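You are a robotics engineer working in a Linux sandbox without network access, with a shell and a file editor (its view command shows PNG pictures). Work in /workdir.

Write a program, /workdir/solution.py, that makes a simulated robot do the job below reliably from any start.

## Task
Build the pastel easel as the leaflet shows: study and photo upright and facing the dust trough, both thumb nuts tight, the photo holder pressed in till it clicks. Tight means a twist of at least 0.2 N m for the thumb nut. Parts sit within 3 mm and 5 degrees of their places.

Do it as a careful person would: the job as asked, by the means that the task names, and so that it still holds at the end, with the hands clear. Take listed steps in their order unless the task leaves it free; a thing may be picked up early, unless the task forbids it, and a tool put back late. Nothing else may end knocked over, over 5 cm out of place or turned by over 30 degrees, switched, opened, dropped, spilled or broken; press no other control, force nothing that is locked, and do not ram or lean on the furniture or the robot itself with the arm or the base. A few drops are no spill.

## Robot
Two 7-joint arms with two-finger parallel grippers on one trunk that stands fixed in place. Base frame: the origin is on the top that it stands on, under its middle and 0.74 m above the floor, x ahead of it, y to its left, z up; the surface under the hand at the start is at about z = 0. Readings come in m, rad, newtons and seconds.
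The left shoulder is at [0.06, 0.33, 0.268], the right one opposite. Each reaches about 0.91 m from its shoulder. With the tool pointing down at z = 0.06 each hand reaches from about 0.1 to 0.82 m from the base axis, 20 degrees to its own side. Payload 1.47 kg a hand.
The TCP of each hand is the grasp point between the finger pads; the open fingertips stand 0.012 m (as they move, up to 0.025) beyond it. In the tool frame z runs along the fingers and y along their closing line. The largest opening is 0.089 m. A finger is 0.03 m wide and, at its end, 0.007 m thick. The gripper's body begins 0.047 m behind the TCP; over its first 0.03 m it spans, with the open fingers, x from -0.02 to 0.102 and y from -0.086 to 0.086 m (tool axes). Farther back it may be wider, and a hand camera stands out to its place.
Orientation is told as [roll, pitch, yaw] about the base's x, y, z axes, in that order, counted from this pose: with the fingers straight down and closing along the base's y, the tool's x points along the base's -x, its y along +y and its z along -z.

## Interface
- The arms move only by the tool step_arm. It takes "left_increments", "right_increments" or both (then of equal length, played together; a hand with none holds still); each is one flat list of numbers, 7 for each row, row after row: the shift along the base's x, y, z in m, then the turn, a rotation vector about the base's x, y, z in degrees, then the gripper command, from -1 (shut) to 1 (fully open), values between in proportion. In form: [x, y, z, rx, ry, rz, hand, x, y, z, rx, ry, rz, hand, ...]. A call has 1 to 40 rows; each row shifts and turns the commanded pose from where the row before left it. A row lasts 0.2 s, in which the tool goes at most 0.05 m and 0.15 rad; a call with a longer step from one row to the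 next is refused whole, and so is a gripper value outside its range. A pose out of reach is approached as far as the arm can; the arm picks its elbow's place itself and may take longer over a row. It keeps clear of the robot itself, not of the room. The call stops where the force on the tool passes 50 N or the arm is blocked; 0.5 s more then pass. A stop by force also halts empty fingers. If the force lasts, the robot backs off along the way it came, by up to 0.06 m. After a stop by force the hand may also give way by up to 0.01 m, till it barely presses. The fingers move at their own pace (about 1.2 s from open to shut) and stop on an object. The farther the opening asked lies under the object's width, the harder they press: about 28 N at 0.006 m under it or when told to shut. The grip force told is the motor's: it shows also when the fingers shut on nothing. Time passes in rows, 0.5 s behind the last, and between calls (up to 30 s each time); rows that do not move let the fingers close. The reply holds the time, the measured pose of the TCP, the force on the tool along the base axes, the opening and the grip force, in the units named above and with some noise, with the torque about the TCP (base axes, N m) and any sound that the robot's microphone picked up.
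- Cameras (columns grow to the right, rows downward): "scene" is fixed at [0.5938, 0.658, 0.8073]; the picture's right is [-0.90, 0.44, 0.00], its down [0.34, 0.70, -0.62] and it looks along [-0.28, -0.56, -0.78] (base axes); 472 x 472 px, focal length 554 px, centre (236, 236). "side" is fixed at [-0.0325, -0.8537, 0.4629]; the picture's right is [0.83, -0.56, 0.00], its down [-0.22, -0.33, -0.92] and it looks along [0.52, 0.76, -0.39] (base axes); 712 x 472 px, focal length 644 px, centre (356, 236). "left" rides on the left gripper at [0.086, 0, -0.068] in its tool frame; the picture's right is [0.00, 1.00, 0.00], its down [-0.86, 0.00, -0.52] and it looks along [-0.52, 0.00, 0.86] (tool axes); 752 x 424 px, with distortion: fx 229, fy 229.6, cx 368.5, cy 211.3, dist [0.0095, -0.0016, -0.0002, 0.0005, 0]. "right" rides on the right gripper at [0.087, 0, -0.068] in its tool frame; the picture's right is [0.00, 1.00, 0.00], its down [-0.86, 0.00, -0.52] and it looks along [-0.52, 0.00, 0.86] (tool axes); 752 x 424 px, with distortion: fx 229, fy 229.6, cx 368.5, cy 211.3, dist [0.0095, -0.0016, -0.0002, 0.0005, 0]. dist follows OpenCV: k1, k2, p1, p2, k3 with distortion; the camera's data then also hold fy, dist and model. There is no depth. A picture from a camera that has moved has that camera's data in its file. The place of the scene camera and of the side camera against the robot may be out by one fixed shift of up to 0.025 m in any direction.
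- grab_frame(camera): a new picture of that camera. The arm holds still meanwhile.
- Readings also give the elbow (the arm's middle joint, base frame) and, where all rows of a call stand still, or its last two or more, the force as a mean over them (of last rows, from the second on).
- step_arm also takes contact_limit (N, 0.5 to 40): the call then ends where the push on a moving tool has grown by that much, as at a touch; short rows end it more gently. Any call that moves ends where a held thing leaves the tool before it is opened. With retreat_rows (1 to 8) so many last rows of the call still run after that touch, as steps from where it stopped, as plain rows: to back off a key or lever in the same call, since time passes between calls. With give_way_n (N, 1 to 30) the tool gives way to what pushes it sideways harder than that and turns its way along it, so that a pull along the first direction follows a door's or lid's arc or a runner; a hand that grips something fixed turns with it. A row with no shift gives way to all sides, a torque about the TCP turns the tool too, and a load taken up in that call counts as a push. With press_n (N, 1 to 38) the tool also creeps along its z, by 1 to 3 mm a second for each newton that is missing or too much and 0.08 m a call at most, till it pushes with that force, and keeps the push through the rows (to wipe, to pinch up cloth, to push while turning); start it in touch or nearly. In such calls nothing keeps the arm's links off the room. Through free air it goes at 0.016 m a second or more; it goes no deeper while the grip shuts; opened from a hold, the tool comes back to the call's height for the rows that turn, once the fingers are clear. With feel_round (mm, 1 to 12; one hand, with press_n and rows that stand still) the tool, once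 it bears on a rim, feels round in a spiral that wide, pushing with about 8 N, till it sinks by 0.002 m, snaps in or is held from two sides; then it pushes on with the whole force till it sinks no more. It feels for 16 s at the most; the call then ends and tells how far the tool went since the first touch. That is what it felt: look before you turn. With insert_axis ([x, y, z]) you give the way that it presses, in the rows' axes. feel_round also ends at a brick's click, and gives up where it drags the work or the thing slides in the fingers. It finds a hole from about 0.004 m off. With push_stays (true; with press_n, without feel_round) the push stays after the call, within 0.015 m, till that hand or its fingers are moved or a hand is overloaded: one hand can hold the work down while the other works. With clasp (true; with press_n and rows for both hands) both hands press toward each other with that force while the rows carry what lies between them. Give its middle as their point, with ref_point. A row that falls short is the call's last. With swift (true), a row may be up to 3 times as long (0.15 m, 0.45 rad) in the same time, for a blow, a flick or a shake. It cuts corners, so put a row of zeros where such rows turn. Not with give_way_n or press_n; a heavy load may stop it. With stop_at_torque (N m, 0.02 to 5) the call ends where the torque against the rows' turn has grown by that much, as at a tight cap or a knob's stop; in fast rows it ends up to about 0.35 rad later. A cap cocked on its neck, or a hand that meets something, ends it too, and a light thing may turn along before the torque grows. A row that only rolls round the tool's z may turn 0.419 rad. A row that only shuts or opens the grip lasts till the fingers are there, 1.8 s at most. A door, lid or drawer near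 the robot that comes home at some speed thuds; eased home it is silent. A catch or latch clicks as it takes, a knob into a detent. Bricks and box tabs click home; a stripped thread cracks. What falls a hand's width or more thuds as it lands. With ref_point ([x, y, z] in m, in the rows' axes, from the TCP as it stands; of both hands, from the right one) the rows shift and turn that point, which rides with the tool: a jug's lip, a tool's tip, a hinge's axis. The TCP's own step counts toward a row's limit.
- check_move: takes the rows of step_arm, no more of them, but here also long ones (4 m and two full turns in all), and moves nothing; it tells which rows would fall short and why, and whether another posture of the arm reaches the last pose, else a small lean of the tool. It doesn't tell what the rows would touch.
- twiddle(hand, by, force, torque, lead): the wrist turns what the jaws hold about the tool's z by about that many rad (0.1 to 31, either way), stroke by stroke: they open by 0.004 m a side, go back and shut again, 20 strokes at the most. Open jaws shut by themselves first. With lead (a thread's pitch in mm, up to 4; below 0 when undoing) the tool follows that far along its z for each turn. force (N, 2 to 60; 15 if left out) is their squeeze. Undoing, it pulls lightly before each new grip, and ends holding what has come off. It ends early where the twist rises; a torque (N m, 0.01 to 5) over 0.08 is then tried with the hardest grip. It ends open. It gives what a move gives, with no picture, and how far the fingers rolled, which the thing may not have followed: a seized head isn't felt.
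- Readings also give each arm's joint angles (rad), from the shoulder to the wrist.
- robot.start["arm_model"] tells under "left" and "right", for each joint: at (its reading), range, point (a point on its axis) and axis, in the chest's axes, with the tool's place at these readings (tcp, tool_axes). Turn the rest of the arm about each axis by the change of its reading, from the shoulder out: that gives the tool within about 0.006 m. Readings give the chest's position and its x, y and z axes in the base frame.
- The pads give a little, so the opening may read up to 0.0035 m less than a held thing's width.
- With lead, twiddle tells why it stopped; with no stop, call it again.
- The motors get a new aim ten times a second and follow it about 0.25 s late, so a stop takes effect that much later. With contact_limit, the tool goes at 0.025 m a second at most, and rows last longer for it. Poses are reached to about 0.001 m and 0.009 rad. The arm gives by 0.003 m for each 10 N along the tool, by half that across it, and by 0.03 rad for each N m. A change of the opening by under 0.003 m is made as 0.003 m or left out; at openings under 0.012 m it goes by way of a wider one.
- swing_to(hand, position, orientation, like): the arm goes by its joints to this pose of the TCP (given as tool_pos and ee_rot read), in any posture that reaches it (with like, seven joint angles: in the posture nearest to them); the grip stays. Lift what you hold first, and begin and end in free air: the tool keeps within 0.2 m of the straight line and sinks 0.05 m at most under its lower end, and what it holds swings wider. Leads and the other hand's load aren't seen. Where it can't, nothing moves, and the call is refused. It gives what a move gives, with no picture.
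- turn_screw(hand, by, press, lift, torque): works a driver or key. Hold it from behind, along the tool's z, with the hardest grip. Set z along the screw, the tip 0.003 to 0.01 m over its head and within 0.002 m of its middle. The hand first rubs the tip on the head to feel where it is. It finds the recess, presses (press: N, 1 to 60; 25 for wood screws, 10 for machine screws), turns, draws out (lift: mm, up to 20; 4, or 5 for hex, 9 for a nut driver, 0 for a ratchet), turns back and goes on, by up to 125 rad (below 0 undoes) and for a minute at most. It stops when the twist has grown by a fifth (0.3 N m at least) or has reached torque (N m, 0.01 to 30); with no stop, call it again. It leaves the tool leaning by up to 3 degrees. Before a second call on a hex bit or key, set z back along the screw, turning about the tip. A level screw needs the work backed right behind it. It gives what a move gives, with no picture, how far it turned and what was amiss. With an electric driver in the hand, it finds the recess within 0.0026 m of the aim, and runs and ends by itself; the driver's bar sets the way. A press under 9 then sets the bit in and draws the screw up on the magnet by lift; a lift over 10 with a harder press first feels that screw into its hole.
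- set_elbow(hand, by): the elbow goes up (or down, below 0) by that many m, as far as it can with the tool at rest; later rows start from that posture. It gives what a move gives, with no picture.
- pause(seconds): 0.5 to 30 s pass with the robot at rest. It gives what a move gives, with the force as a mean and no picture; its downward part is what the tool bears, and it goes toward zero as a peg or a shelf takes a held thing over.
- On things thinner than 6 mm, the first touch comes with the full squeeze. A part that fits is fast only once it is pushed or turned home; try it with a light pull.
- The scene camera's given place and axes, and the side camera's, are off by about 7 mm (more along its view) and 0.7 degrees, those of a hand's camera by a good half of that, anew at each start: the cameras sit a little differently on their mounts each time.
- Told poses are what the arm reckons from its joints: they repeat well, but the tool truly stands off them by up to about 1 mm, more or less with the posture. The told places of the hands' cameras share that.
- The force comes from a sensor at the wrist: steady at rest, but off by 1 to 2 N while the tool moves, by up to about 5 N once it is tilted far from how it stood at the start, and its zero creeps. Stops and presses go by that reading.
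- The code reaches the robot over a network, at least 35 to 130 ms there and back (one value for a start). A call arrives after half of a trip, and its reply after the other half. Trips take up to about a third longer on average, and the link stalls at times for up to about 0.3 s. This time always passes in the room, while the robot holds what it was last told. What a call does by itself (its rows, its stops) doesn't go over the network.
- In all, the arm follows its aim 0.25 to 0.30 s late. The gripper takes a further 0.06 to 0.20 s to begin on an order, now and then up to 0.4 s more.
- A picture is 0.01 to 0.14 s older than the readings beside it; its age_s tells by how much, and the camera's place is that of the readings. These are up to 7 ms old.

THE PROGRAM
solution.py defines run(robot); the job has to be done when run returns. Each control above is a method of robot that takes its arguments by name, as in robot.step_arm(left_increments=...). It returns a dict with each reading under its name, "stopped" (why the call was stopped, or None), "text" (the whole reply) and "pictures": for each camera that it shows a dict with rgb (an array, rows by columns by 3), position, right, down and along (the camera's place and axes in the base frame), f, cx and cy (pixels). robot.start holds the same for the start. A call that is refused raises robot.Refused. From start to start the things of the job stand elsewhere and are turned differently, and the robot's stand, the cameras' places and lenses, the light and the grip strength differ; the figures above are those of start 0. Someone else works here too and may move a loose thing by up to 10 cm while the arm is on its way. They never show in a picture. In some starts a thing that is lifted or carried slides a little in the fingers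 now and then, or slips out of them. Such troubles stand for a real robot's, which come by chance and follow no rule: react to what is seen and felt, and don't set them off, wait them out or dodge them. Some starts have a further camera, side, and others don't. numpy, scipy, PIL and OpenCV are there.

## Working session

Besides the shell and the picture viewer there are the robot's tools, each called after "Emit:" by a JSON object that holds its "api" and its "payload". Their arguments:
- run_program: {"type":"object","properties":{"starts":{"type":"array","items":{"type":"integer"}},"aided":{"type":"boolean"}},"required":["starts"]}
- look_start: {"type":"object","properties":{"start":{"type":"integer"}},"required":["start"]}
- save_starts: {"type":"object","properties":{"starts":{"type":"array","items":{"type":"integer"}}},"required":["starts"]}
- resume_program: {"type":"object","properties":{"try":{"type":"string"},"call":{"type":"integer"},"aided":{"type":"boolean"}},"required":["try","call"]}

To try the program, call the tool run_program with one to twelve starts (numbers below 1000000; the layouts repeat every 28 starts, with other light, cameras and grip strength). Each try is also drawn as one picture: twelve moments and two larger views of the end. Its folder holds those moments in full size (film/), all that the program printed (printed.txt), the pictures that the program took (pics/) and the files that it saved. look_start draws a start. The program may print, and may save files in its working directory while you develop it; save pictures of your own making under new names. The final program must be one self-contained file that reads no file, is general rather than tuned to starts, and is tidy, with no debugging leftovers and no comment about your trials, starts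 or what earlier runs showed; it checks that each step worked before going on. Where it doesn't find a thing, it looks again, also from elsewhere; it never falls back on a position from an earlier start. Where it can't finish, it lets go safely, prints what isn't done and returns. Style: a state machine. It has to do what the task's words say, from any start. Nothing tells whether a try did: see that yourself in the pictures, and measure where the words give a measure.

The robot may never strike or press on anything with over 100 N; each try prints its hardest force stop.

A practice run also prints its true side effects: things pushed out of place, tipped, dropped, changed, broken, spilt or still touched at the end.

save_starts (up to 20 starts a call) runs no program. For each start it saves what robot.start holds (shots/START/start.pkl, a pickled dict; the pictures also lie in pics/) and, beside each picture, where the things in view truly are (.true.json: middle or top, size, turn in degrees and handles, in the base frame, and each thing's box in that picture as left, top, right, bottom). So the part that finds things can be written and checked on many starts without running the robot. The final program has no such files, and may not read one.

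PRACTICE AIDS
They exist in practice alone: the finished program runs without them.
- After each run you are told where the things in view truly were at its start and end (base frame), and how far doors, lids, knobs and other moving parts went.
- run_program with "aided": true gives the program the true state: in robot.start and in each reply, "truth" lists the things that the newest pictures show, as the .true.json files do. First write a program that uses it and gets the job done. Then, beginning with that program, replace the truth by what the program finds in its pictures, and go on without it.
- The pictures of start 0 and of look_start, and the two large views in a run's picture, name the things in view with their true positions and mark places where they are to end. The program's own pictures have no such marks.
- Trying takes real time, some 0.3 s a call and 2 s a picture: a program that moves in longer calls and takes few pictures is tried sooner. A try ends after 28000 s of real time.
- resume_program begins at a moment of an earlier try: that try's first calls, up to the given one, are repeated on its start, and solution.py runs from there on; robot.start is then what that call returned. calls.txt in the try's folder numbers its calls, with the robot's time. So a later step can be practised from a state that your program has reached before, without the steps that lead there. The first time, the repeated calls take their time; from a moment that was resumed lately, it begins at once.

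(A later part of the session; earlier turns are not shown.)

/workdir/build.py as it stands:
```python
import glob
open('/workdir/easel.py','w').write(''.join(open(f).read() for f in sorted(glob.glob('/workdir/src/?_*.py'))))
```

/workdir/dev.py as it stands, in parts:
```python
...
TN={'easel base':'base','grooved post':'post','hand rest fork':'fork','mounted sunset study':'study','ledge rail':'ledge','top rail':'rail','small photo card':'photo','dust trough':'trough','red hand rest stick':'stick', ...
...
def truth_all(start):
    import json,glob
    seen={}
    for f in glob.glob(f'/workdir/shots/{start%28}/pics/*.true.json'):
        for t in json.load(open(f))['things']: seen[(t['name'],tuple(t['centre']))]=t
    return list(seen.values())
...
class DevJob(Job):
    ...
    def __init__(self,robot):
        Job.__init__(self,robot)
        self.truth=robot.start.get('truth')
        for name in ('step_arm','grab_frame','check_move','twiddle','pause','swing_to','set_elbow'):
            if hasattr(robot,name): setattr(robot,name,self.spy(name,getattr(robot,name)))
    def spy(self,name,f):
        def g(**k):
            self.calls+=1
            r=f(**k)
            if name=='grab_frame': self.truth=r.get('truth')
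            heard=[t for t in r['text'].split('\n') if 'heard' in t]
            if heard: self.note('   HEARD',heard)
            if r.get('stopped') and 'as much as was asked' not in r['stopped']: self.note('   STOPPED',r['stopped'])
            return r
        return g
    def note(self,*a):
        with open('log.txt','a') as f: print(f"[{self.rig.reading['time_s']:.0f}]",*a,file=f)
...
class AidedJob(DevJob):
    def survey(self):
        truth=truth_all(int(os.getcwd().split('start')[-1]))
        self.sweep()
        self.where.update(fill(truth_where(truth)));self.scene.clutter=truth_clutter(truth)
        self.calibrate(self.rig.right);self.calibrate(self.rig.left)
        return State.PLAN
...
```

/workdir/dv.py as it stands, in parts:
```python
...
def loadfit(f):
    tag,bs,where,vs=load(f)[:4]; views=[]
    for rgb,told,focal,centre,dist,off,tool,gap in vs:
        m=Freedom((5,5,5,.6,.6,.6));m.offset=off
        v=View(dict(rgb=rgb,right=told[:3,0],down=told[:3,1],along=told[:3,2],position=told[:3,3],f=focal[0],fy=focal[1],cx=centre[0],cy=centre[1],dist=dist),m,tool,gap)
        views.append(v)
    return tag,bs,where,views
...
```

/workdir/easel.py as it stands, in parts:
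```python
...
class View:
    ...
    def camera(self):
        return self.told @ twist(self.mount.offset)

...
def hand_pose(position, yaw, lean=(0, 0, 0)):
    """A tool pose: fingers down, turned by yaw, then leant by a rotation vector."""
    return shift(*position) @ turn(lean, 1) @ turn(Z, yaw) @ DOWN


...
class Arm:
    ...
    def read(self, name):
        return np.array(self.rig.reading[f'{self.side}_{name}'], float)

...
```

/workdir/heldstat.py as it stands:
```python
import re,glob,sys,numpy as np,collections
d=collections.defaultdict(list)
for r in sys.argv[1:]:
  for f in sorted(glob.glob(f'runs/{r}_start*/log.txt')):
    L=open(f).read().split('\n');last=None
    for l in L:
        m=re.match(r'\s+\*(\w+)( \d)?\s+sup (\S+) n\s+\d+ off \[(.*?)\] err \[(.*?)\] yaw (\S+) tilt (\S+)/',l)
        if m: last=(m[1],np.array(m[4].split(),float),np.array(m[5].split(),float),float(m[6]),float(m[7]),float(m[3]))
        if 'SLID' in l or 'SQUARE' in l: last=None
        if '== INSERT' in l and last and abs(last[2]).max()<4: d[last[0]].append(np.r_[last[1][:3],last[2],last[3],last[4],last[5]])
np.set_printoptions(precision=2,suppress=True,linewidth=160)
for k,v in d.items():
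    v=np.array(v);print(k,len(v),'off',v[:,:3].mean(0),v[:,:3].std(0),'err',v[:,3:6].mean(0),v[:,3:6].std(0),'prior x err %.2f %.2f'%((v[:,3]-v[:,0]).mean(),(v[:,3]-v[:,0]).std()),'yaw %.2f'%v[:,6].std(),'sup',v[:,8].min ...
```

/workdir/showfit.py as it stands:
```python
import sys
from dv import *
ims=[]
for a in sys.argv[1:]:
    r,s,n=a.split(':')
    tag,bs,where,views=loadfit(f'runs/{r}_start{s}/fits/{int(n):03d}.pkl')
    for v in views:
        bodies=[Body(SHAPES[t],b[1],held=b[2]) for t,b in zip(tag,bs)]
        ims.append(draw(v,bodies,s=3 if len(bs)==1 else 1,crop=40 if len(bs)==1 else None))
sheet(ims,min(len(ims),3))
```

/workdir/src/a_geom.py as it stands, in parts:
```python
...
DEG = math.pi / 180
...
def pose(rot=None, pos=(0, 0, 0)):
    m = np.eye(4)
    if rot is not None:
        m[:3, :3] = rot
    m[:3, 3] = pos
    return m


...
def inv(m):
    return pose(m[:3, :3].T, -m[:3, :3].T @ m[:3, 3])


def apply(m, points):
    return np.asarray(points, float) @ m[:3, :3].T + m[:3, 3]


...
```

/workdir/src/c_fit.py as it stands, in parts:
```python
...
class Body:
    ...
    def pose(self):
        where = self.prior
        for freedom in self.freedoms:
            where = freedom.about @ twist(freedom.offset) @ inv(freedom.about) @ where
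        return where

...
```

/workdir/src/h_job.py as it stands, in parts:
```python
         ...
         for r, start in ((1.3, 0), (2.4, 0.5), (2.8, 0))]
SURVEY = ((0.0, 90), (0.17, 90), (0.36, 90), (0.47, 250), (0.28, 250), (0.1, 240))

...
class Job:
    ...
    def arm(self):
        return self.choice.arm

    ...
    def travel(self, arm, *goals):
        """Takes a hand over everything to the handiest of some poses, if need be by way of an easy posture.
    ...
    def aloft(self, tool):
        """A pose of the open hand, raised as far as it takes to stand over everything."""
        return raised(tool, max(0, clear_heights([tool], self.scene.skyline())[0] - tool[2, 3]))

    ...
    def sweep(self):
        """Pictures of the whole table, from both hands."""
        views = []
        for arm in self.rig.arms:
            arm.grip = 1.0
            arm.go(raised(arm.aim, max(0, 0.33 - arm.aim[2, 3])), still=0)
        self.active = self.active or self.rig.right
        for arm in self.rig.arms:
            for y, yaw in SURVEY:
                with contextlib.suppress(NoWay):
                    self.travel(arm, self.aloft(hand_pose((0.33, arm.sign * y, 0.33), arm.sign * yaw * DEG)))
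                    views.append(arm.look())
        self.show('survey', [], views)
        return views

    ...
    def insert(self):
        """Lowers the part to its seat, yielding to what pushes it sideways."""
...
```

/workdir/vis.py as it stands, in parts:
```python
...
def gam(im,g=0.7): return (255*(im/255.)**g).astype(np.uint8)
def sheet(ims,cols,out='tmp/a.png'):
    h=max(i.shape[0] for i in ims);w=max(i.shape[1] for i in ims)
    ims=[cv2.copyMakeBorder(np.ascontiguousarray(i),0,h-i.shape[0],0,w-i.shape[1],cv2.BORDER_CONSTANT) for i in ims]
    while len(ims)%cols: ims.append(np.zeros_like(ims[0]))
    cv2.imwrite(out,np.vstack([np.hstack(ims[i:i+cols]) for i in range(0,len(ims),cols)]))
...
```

```bash
cd /workdir && for s in 16 24 26 8 9; do echo "--- $s"; ./lg 018 $s "PLAN holder" | grep -v "^      *\(post\|ledge\|study\|rail\|photo\|trough\|base\)" | sed '/PLAN photo/,$d' | grep -v 'fit [0-9]* $' | head -42 | cut -c1-190; done
```

```text
--- 16
[401] == PLAN holder call 240
[401] plan holder 6.29 left 1 1
[401] == APPROACH holder call 240
[416] UNWIND
[420] SETBACK APPROACH there is no way to the pose
[420] == RECOVER holder call 247
[422] == SEARCH holder call 249
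[436]   fit 34
[436] SEEN photo holder [0.187, 0.456, 0.008] -84.0 90 expected (np.float64(0.187), np.float64(0.456), np.float64(0.008))
[436] == PLAN holder call 258
[436] SETBACK PLAN there is no way to hold the holder
[436] == RECOVER holder call 258
[442] == SEARCH holder call 260
[457]   fit 35
[457] SEEN photo holder [0.187, 0.456, 0.008] -84.0 90 expected (np.float64(0.187), np.float64(0.456), np.float64(0.008))
[457] == PLAN holder call 269
[457] SETBACK PLAN there is no way to hold the holder
[457] == RECOVER holder call 269
[463] == SEARCH holder call 271
[478]   fit 36
[478] SEEN photo holder [0.187, 0.456, 0.008] -84.0 90 expected (np.float64(0.187), np.float64(0.456), np.float64(0.008))
[478] == PLAN holder call 280
[478] SETBACK PLAN there is no way to hold the holder
[478] == RECOVER holder call 280
[484] == SEARCH holder call 282
[499]   fit 37
[499] SEEN photo holder [0.187, 0.456, 0.008] -84.0 90 expected (np.float64(0.187), np.float64(0.456), np.float64(0.008))
[499] == PLAN holder call 291
[499] SETBACK PLAN there is no way to hold the holder
[499] == RECOVER holder call 291
[505] == SEARCH holder call 293
[520]   fit 38
[520] SEEN photo holder [0.187, 0.456, 0.008] -84.0 90 expected (np.float64(0.187), np.float64(0.456), np.float64(0.008))
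[520] == PLAN holder call 302
[520] SETBACK PLAN there is no way to hold the holder
[520] == RECOVER holder call 302
[526] == SEARCH holder call 304
[541]   fit 39
[541] SEEN photo holder [0.187, 0.456, 0.008] -84.0 90 expected (np.float64(0.187), np.float64(0.456), np.float64(0.008))
[541] == PLAN holder call 313
[541] SETBACK PLAN there is no way to hold the holder
[541] == RECOVER holder call 313
--- 24
[397] == PLAN holder call 247
[397] plan holder 4.26 left 44 1
[397] == APPROACH holder call 247
[406] UNWIND
[410] SETBACK APPROACH there is no way to the pose
[410] == RECOVER holder call 257
[413] == SEARCH holder call 259
[424]   fit 34
[424] SEEN photo holder [0.19, 0.422, 0.008] -35.0 90 expected (np.float64(0.19), np.float64(0.422), np.float64(0.008))
[424] == PLAN holder call 268
[424] plan holder 4.0 left 54 1
[424] == APPROACH holder call 268
[429] UNWIND
[432] SETBACK APPROACH there is no way to the pose
[432] == RECOVER holder call 277
[435] == SEARCH holder call 279
[448]   fit 35
[448] SEEN photo holder [0.19, 0.422, 0.008] -35.0 90 expected (np.float64(0.19), np.float64(0.422), np.float64(0.008))
[448] == PLAN holder call 288
[448] plan holder 4.04 left 44 3
[448] == APPROACH holder call 288
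[453] UNWIND
[456] SETBACK APPROACH there is no way to the pose
[456] == RECOVER holder call 297
[459] == SEARCH holder call 299
[471]   fit 36
[471] SEEN photo holder [0.19, 0.422, 0.008] -35.0 90 expected (np.float64(0.19), np.float64(0.422), np.float64(0.008))
[471] == PLAN holder call 308
[471] plan holder 4.1 left 54 3
[471] == APPROACH holder call 308
[477] UNWIND
[480] SETBACK APPROACH there is no way to the pose
[480] == RECOVER holder call 317
[482] == SEARCH holder call 319
[495]   fit 37
[495] SEEN photo holder [0.19, 0.422, 0.008] -35.0 90 expected (np.float64(0.19), np.float64(0.422), np.float64(0.008))
[495] == PLAN holder call 328
[496] plan holder 4.14 left 42 1
[496] == APPROACH holder call 329
[501] UNWIND
[504] SETBACK APPROACH there is no way to the pose
[504] == RECOVER holder call 338
--- 26
[425] == PLAN holder call 262
[425] plan holder 1.72 left 46 3
[425] == APPROACH holder call 262
       holder  sup 0.83 n 155 off [ 0.3 -0.6  0.   0.7 -0.1  0.7] err [-0.3  0.6  0. ] yaw 0.7 tilt 90.7/90
[445] == GRASP holder call 271
[453] shut 0.0333 [-0.1  0.   0.3] 27.7
[456] == SET_DOWN holder call 277
[463]    touch [ 0.7 41.5 -0.1] [-0.2  0.4 -0.2] [-0.5  0.2 -0.3] [-0.02 -0.04  0.01] 0.0333
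[466] == PLAN holder call 282
[466] plan holder 1.09 left 1 0
[466] == APPROACH holder call 282
       holder  sup 0.25 n 126 off [-0.7  0.2 -0.  -0.6  0.   0.8] err [-23.7  -1.9  -0. ] yaw -52.1 tilt 89.4/90
[474] == SEARCH holder call 288
[486]   fit 40
[486] SEEN photo holder [0.516, 0.321, 0.008] 49.0 90 expected (np.float64(0.5156709300383521), np.float64(0.3447822526751358), np.float64(0.00799065368839732))
[486] == PLAN holder call 297
[486] plan holder 1.56 left 2 1
[486] == APPROACH holder call 297
[496]    STOPPED stopped in row 2 (left hand): the force on the tool passed its limit at 60 N (the readings are from after the stop); the commanded pose is now the measured one
[496] SETBACK APPROACH stopped in row 2 (left hand): the force on the tool passed its limit at 60 N (the readings are from after the stop); the commanded pose is now the measured one
[496] == RECOVER holder call 304
[502] == SEARCH holder call 308
[514]   fit 41
[514] SEEN photo holder [0.516, 0.321, 0.008] 49.0 90 expected (np.float64(0.516), np.float64(0.321), np.float64(0.008))
[514] == PLAN holder call 317
[514] plan holder 1.58 left 2 0
[514] == APPROACH holder call 317
[524]    STOPPED stopped in row 2 (left hand): the force on the tool passed its limit at 61 N (the readings are from after the stop); the commanded pose is now the measured one
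[525] SETBACK APPROACH stopped in row 2 (left hand): the force on the tool passed its limit at 61 N (the readings are from after the stop); the commanded pose is now the measured one
[525] == RECOVER holder call 324
[530] == SEARCH holder call 328
[542]   fit 42
[542] SEEN photo holder [0.516, 0.321, 0.008] 49.0 90 expected (np.float64(0.516), np.float64(0.321), np.float64(0.008))
[542] == PLAN holder call 337
[544] plan holder 1.58 left 2 0
[544] == APPROACH holder call 338
[547]    STOPPED stopped in row 17 (left hand): the force on the tool passed its limit at 68 N (the readings are from after the stop); the commanded pose is now the measured one
[552] SETBACK APPROACH stopped in row 17 (left hand): the force on the tool passed its limit at 68 N (the readings are from after the stop); the commanded pose is now the measured one
[552] == RECOVER holder call 343
[557] == SEARCH holder call 347
[570]   fit 43
[570] SEEN photo holder [0.516, 0.321, 0.008] 49.0 90 expected (np.float64(0.516), np.float64(0.321), np.float64(0.008))
--- 8
[414] == PLAN holder call 252
[414] plan holder 2.67 left 1 0
[414] == APPROACH holder call 252
       holder  sup 0.57 n 130 off [-0.2 -0.6 -0.1  0.1  0.8  0.3] err [ 81.  -53.9  -0.1] yaw -8.7 tilt 90.1/90
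[434] == GRASP holder call 260
[442] shut 0.0 [ 0.6 -0.8  0.1] 19.6
[442] SETBACK GRASP the holder is not between the fingers
[442] == RECOVER holder call 265
[445] == SEARCH holder call 267
[459]   fit 35
[459] SEEN photo holder [0.47, 0.254, 0.008] -105.0 90 expected (np.float64(0.5215352883213007), np.float64(0.1714742299233464), np.float64(0.007934513328287377))
[459] == PLAN holder call 276
[461] plan holder 1.58 left 3 1
[461] == APPROACH holder call 277
       holder  sup 0.86 n 133 off [ 0.2 -0.9 -0.1 -0.4  0.8 -0.2] err [-0.9 -0.2 -0.1] yaw -0.2 tilt 89.6/90
[469] == GRASP holder call 283
[469] BANNED
[469] == PLAN holder call 283
[470] plan holder 0.26 left 15 0
[470] == APPROACH holder call 284
       holder  sup 0.86 n 164 off [-0.1  0.6 -0.1  0.6  0.4  0.6] err [ 0.3  0.1 -0.2] yaw 0.4 tilt 90.2/90
[482] == GRASP holder call 290
[490] shut 0.032 [ 0.5 -0.5  0.1] 28.1
[492] == SET_DOWN holder call 296
[500]    touch [-0.5 -0.5  0.5] [ 0.2  0.  -0.3] [ 0.2 -0.7  0.5] [0.08 0.05 0.01] 0.032
[502] == PLAN holder call 301
[504] plan holder 1.42 left 2 1
[504] == APPROACH holder call 302
       holder  sup 0.84 n 159 off [ 0.2 -0.   0.1 -0.1  0.1  0.3] err [0.  0.2 0.3] yaw 0.1 tilt 89.5/90
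[514] == GRASP holder call 308
[521] shut 0.032 [ 0.4 -0.3  0.1] 27.7
[523] == AIM holder call 314
[530]    slide [0.8 4.  0. ] gain 0.01 of 0.42 SLID
      *holder  sup 0.77 n  47 off [ 0.3 -0.   0.1  0.  -0.7 -0. ] err [ 0.9 -0.1 -4.5] yaw -0.3 tilt 0.8/1
[532]    slide [0.8 3.2 0. ] gain 0.01 of 0.41 SLID
      *holder  sup 0.77 n  48 off [ 0.2 -0.1  0.5  0.  -0.6 -0. ] err [ 1.  -0.6 -3.5] yaw -1.2 tilt 0.2/1
[532] == INSERT holder call 320
[534]    aim 0.0 0.0 [ 0.8  0.2 13.9] [ 0.  -0.2 -0. ] [ 0.8 -0.6 -0.2] [0.13 0.09 0.17] 0.032
[537]    free [-0.  -0.3  4.4] [-0.3 -0.1  0.1] [0.4 0.2 6.4] [ 0.29 -0.01  0.21] 0.032
[538] == PRESS holder call 323
[553]    touch [0.342 0.024 0.245] [ 0.1 -0.6  0.2]
[554]    HEARD ['heard: snap']
--- 9
[389] == PLAN holder call 231
[389] plan holder 0.42 left 45 0
[389] == APPROACH holder call 231
       holder  sup 0.86 n 178 off [ 0.5  0.1 -0.   0.4  1.7 -0.9] err [-0.5 -0.1 -0. ] yaw -0.9 tilt 90.4/90
[411] == GRASP holder call 239
[418] shut 0.0328 [ 0.  -0.1  0.6] 27.7
[420] == SET_DOWN holder call 245
[426]    touch [-0.1 45.4 -0. ] [ 0.2 -0.   0.1] [-0.1  0.1  0.3] [ 0.   -0.02  0.03] 0.0328
[428] == PLAN holder call 250
[428] plan holder 0.98 left 1 0
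[428] == APPROACH holder call 250
       holder  sup 0.34 n 127 off [-0.4  1.  -0.  -0.4  0.1  0.8] err [ 9.2  8.  -0. ] yaw -12.2 tilt 89.6/90
[436] == GRASP holder call 256
[441] SETBACK GRASP stopped in row 9 (left hand): TOUCH
[441] == RECOVER holder call 260
[444] == SEARCH holder call 262
[457]   fit 36
[457] SEEN photo holder [0.505, 0.037, 0.008] -130.0 90 expected (np.float64(0.5159183332560342), np.float64(0.03447862170937081), np.float64(0.007966836692767293))
[457] == PLAN holder call 271
[457] plan holder 1.58 left 3 0
[457] == APPROACH holder call 271
       holder  sup 0.84 n 151 off [ 0.9 -0.2 -0.1 -0.2  1.7 -1.2] err [-0.2 -0.9 -0.1] yaw -1.2 tilt 89.7/90
[466] == GRASP holder call 277
[472] shut 0.032 [ 0.2 -0.4  0.6] 28.3
[474] == AIM holder call 283
[482]    slide [ 0.  0. -5.] gain 0.01 of 0.82 SLID
      *holder  sup 0.86 n  35 off [ 0.3  0.1 -0.5 -0.   0.2 -0. ] err [-0.7 -0.   1.4] yaw -2.0 tilt 5.0/0
[485]    slide [ 0.  0. -5.] gain 0.01 of 0.81 SLID
      *holder  sup 0.86 n  35 off [ 0.4  0.1 -0.5 -0.   0.2 -0. ] err [-0.9  0.   1.1] yaw -1.5 tilt 0.2/5
[485] == INSERT holder call 289
[486]    aim 0.0 0.0 [-0.6 -0.4 13.5] [0.2 0.1 0. ] [0.1 0.2 0.1] [ 0.   -0.01  0.01] 0.032
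[489]    touch [ 0.5 -0.6 11.2] [-0.1 -0.2 -0. ] [ 0.1 -0.3  0.4] [ 0.04 -0.03  0.  ] 0.032
[491]    aim 1.2 2.1 [ 1.2  2.  14.2] [-0.1 -0.2  0.1] [-0.1 -0.1  0.2] [ 0.03 -0.03  0.01] 0.032
[494]    touch [ 1.   1.2 11.1] [-0.2 -0.2 -0.2] [0.  0.  0.7] [ 0.02  0.   -0.01] 0.032
[496]    aim 2.4 0.0 [ 2.5 -0.5 14.4] [-0.2 -0.2 -0. ] [0.1 0.  0.1] [ 0.    0.   -0.01] 0.032
[499]    touch [ 1.9 -0.7 11.7] [-0.3 -0.1 -0.3] [-0.3 -0.1  1. ] [ 0.01  0.01 -0.01] 0.032
[501]    aim 1.2 -2.1 [ 0.8 -2.4 13.6] [0.1 0.1 0.3] [0.2 0.2 0.3] [ 0.02  0.   -0.01] 0.032
[505]    free [ 1.6 -2.6  6.9] [-0.3  0.1  0.1] [-0.9  1.3  9.2] [-0.09  0.15 -0.06] 0.032
[506] == PRESS holder call 301
[520]    touch [ 0.308 -0.105  0.245] [-0.1  0.1  0.3]
[521]    HEARD ['heard: snap']
[528]    free [ 0.307 -0.108  0.241] [-6.   6.6 33.4]
```

```bash
cd /workdir
python - <<'E'
from dev import *
for s in range(28):
    T=truth_all(s)
    print(s,[(t['name'][:14],t['centre'][:2],[round(x*1000) for x in t['size']],round(t['yaw'])) for t in T if t['name'] not in TN])
E
```

```text
0 []
1 [('easel leaflet', [0.649, -0.106], [420, 193, 265], -90)]
2 [('easel leaflet', [0.619, 0.205], [420, 193, 265], -96)]
3 []
4 []
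5 []
6 [('small red bott', [0.46, -0.47], [40, 40, 112], -90), ('easel leaflet', [0.631, 0.099], [420, 193, 265], -93)]
7 [('easel leaflet', [0.639, 0.01], [420, 193, 265], -88)]
8 [('easel leaflet', [0.635, 0.092], [420, 193, 265], -95)]
9 [('small red bott', [0.46, -0.57], [40, 40, 112], -90)]
10 [('easel leaflet', [0.641, 0.004], [420, 193, 265], -87)]
11 []
12 [('easel leaflet', [0.635, 0.015], [420, 193, 265], -90)]
13 [('easel leaflet', [0.643, 0.1], [420, 193, 265], -90)]
14 [('easel leaflet', [0.652, 0.015], [420, 193, 265], -90)]
15 []
16 [('easel leaflet', [0.566, 0.1], [420, 193, 265], -86)]
17 [('easel leaflet', [0.576, 0.163], [420, 193, 265], -91)]
18 [('easel leaflet', [0.599, 0.063], [420, 193, 265], -89)]
19 [('easel leaflet', [0.643, 0.0], [420, 193, 265], -90)]
20 [('easel leaflet', [0.643, -0.08], [420, 193, 265], -89)]
21 [('easel leaflet', [0.641, 0.074], [420, 193, 265], -93)]
22 []
23 [('easel leaflet', [0.591, 0.037], [420, 193, 265], -89)]
24 [('easel leaflet', [0.593, 0.1], [420, 193, 265], -90)]
25 [('easel leaflet', [0.571, 0.109], [420, 193, 265], -86)]
26 []
27 [('easel leaflet', [0.567, -0.051], [420, 193, 265], -89)]
```

```bash
cd /workdir && python - <<'E'
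from dv import *
tag,bs,where,views=loadfit('runs/018_start9/fits/001.pkl')
sheet([cv2.resize(gam(v.rgb[:,:,::-1].astype(np.uint8),0.8),None,fx=0.8,fy=0.8,interpolation=cv2.INTER_AREA) for v in views],3)
for v in views: print(np.round(v.camera[:3,3],3),np.round(v.camera[:3,2],2))
E
```

```text
[ 0.331 -0.087  0.398] [-0.    0.52 -0.86]
[0.331 0.083 0.398] [-0.    0.52 -0.86]
[0.33  0.273 0.399] [-0.    0.52 -0.86]
[0.36  0.551 0.398] [-0.18 -0.49 -0.85]
[0.36  0.361 0.398] [-0.18 -0.49 -0.86]
[0.373 0.175 0.399] [-0.26 -0.45 -0.85]
[0.33  0.086 0.397] [-0.   -0.52 -0.86]
[ 0.329 -0.084  0.397] [ 0.   -0.52 -0.86]
[ 0.329 -0.274  0.397] [ 0.   -0.52 -0.86]
[ 0.36  -0.552  0.398] [-0.18  0.49 -0.86]
[ 0.36  -0.362  0.397] [-0.18  0.49 -0.86]
[ 0.373 -0.176  0.397] [-0.25  0.45 -0.86]
```

View /workdir/tmp/a.png

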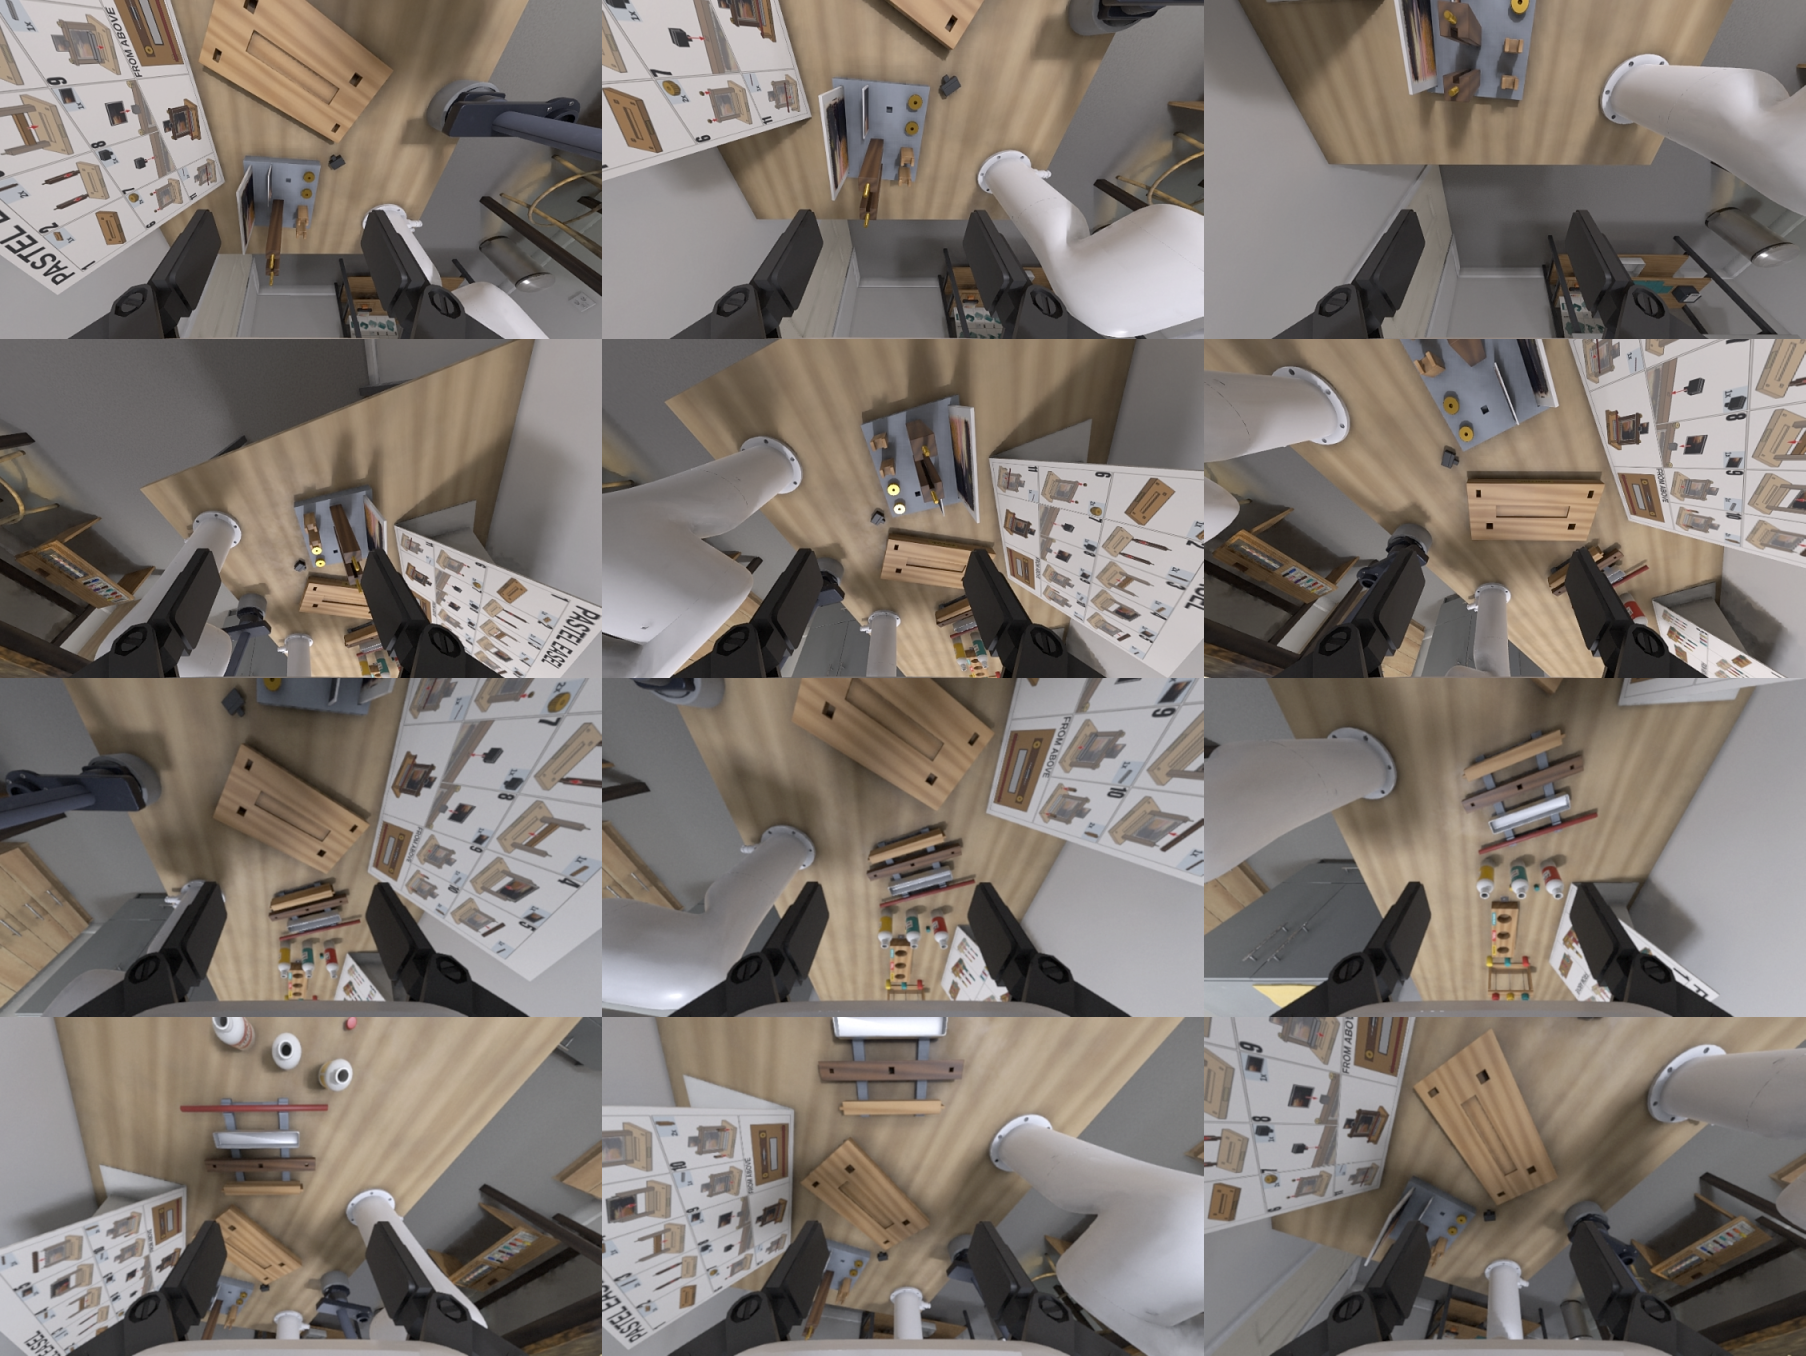

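```bash
cd /workdir && python - <<'E'
import re
def sub(f,a,b):
    s=open(f).read(); assert s.count(a)==1,(f,a,s.count(a)); open(f,'w').write(s.replace(a,b))
sub('src/a_geom.py','''def apply(m, points):''','''def rigid(m):
    """The pose without the rounding errors that build up in its axes."""
    return pose(Rotation.from_matrix(m[:3, :3]).as_matrix(), m[:3, 3])


def apply(m, points):''')
sub('src/c_fit.py','''@ inv(freedom.about) @ where
        return where''','''@ inv(freedom.about) @ where
        return rigid(where)''')
sub('src/h_job.py','''SURVEY = ((0.0, 90), (0.17, 90), (0.36, 90), (0.47, 250), (0.28, 250), (0.1, 240))''',
'''SURVEY = ((0.33, 0.0, 90), (0.33, 0.17, 90), (0.33, 0.36, 90), (0.52, 0.47, 180), (0.52, 0.28, 180), (0.52, 0.09, 180),
          (0.33, 0.1, 240), (0.33, 0.28, 250), (0.33, 0.47, 250))''')
sub('src/h_job.py','''            for y, yaw in SURVEY:
                with contextlib.suppress(NoWay):
                    self.travel(arm, self.aloft(hand_pose((0.33, arm.sign * y, 0.33), arm.sign * yaw * DEG)))''',
'''            for x, y, yaw in SURVEY:
                with contextlib.suppress(NoWay):
                    self.travel(arm, self.aloft(hand_pose((x, arm.sign * y, 0.33), arm.sign * yaw * DEG)))''')
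sub('dev.py','''            if name=='grab_frame': self.truth=r.get('truth')''','''            if name=='grab_frame':
                self.truth=r.get('truth')
                for t in self.truth or []: self.seen[(t['name'],tuple(t['centre']))]=t
            if name=='check_move' and 'fall short' in r['text']: self.note('   check_move:',r['text'][:330].replace('\\n',' '))''')
sub('dev.py','''        self.truth=robot.start.get('truth')
''','''        self.truth=robot.start.get('truth');self.seen={}
''')
E
python build.py
cat > solution.py <<'E'
import sys; sys.path.insert(0,'/workdir')
from dev import *
def run(robot):
    job=AidedJob(robot)
    job.survey()
    pickle.dump(list(job.seen.values()),open('seen.pkl','wb'))
E
```

```text
(no output)
```

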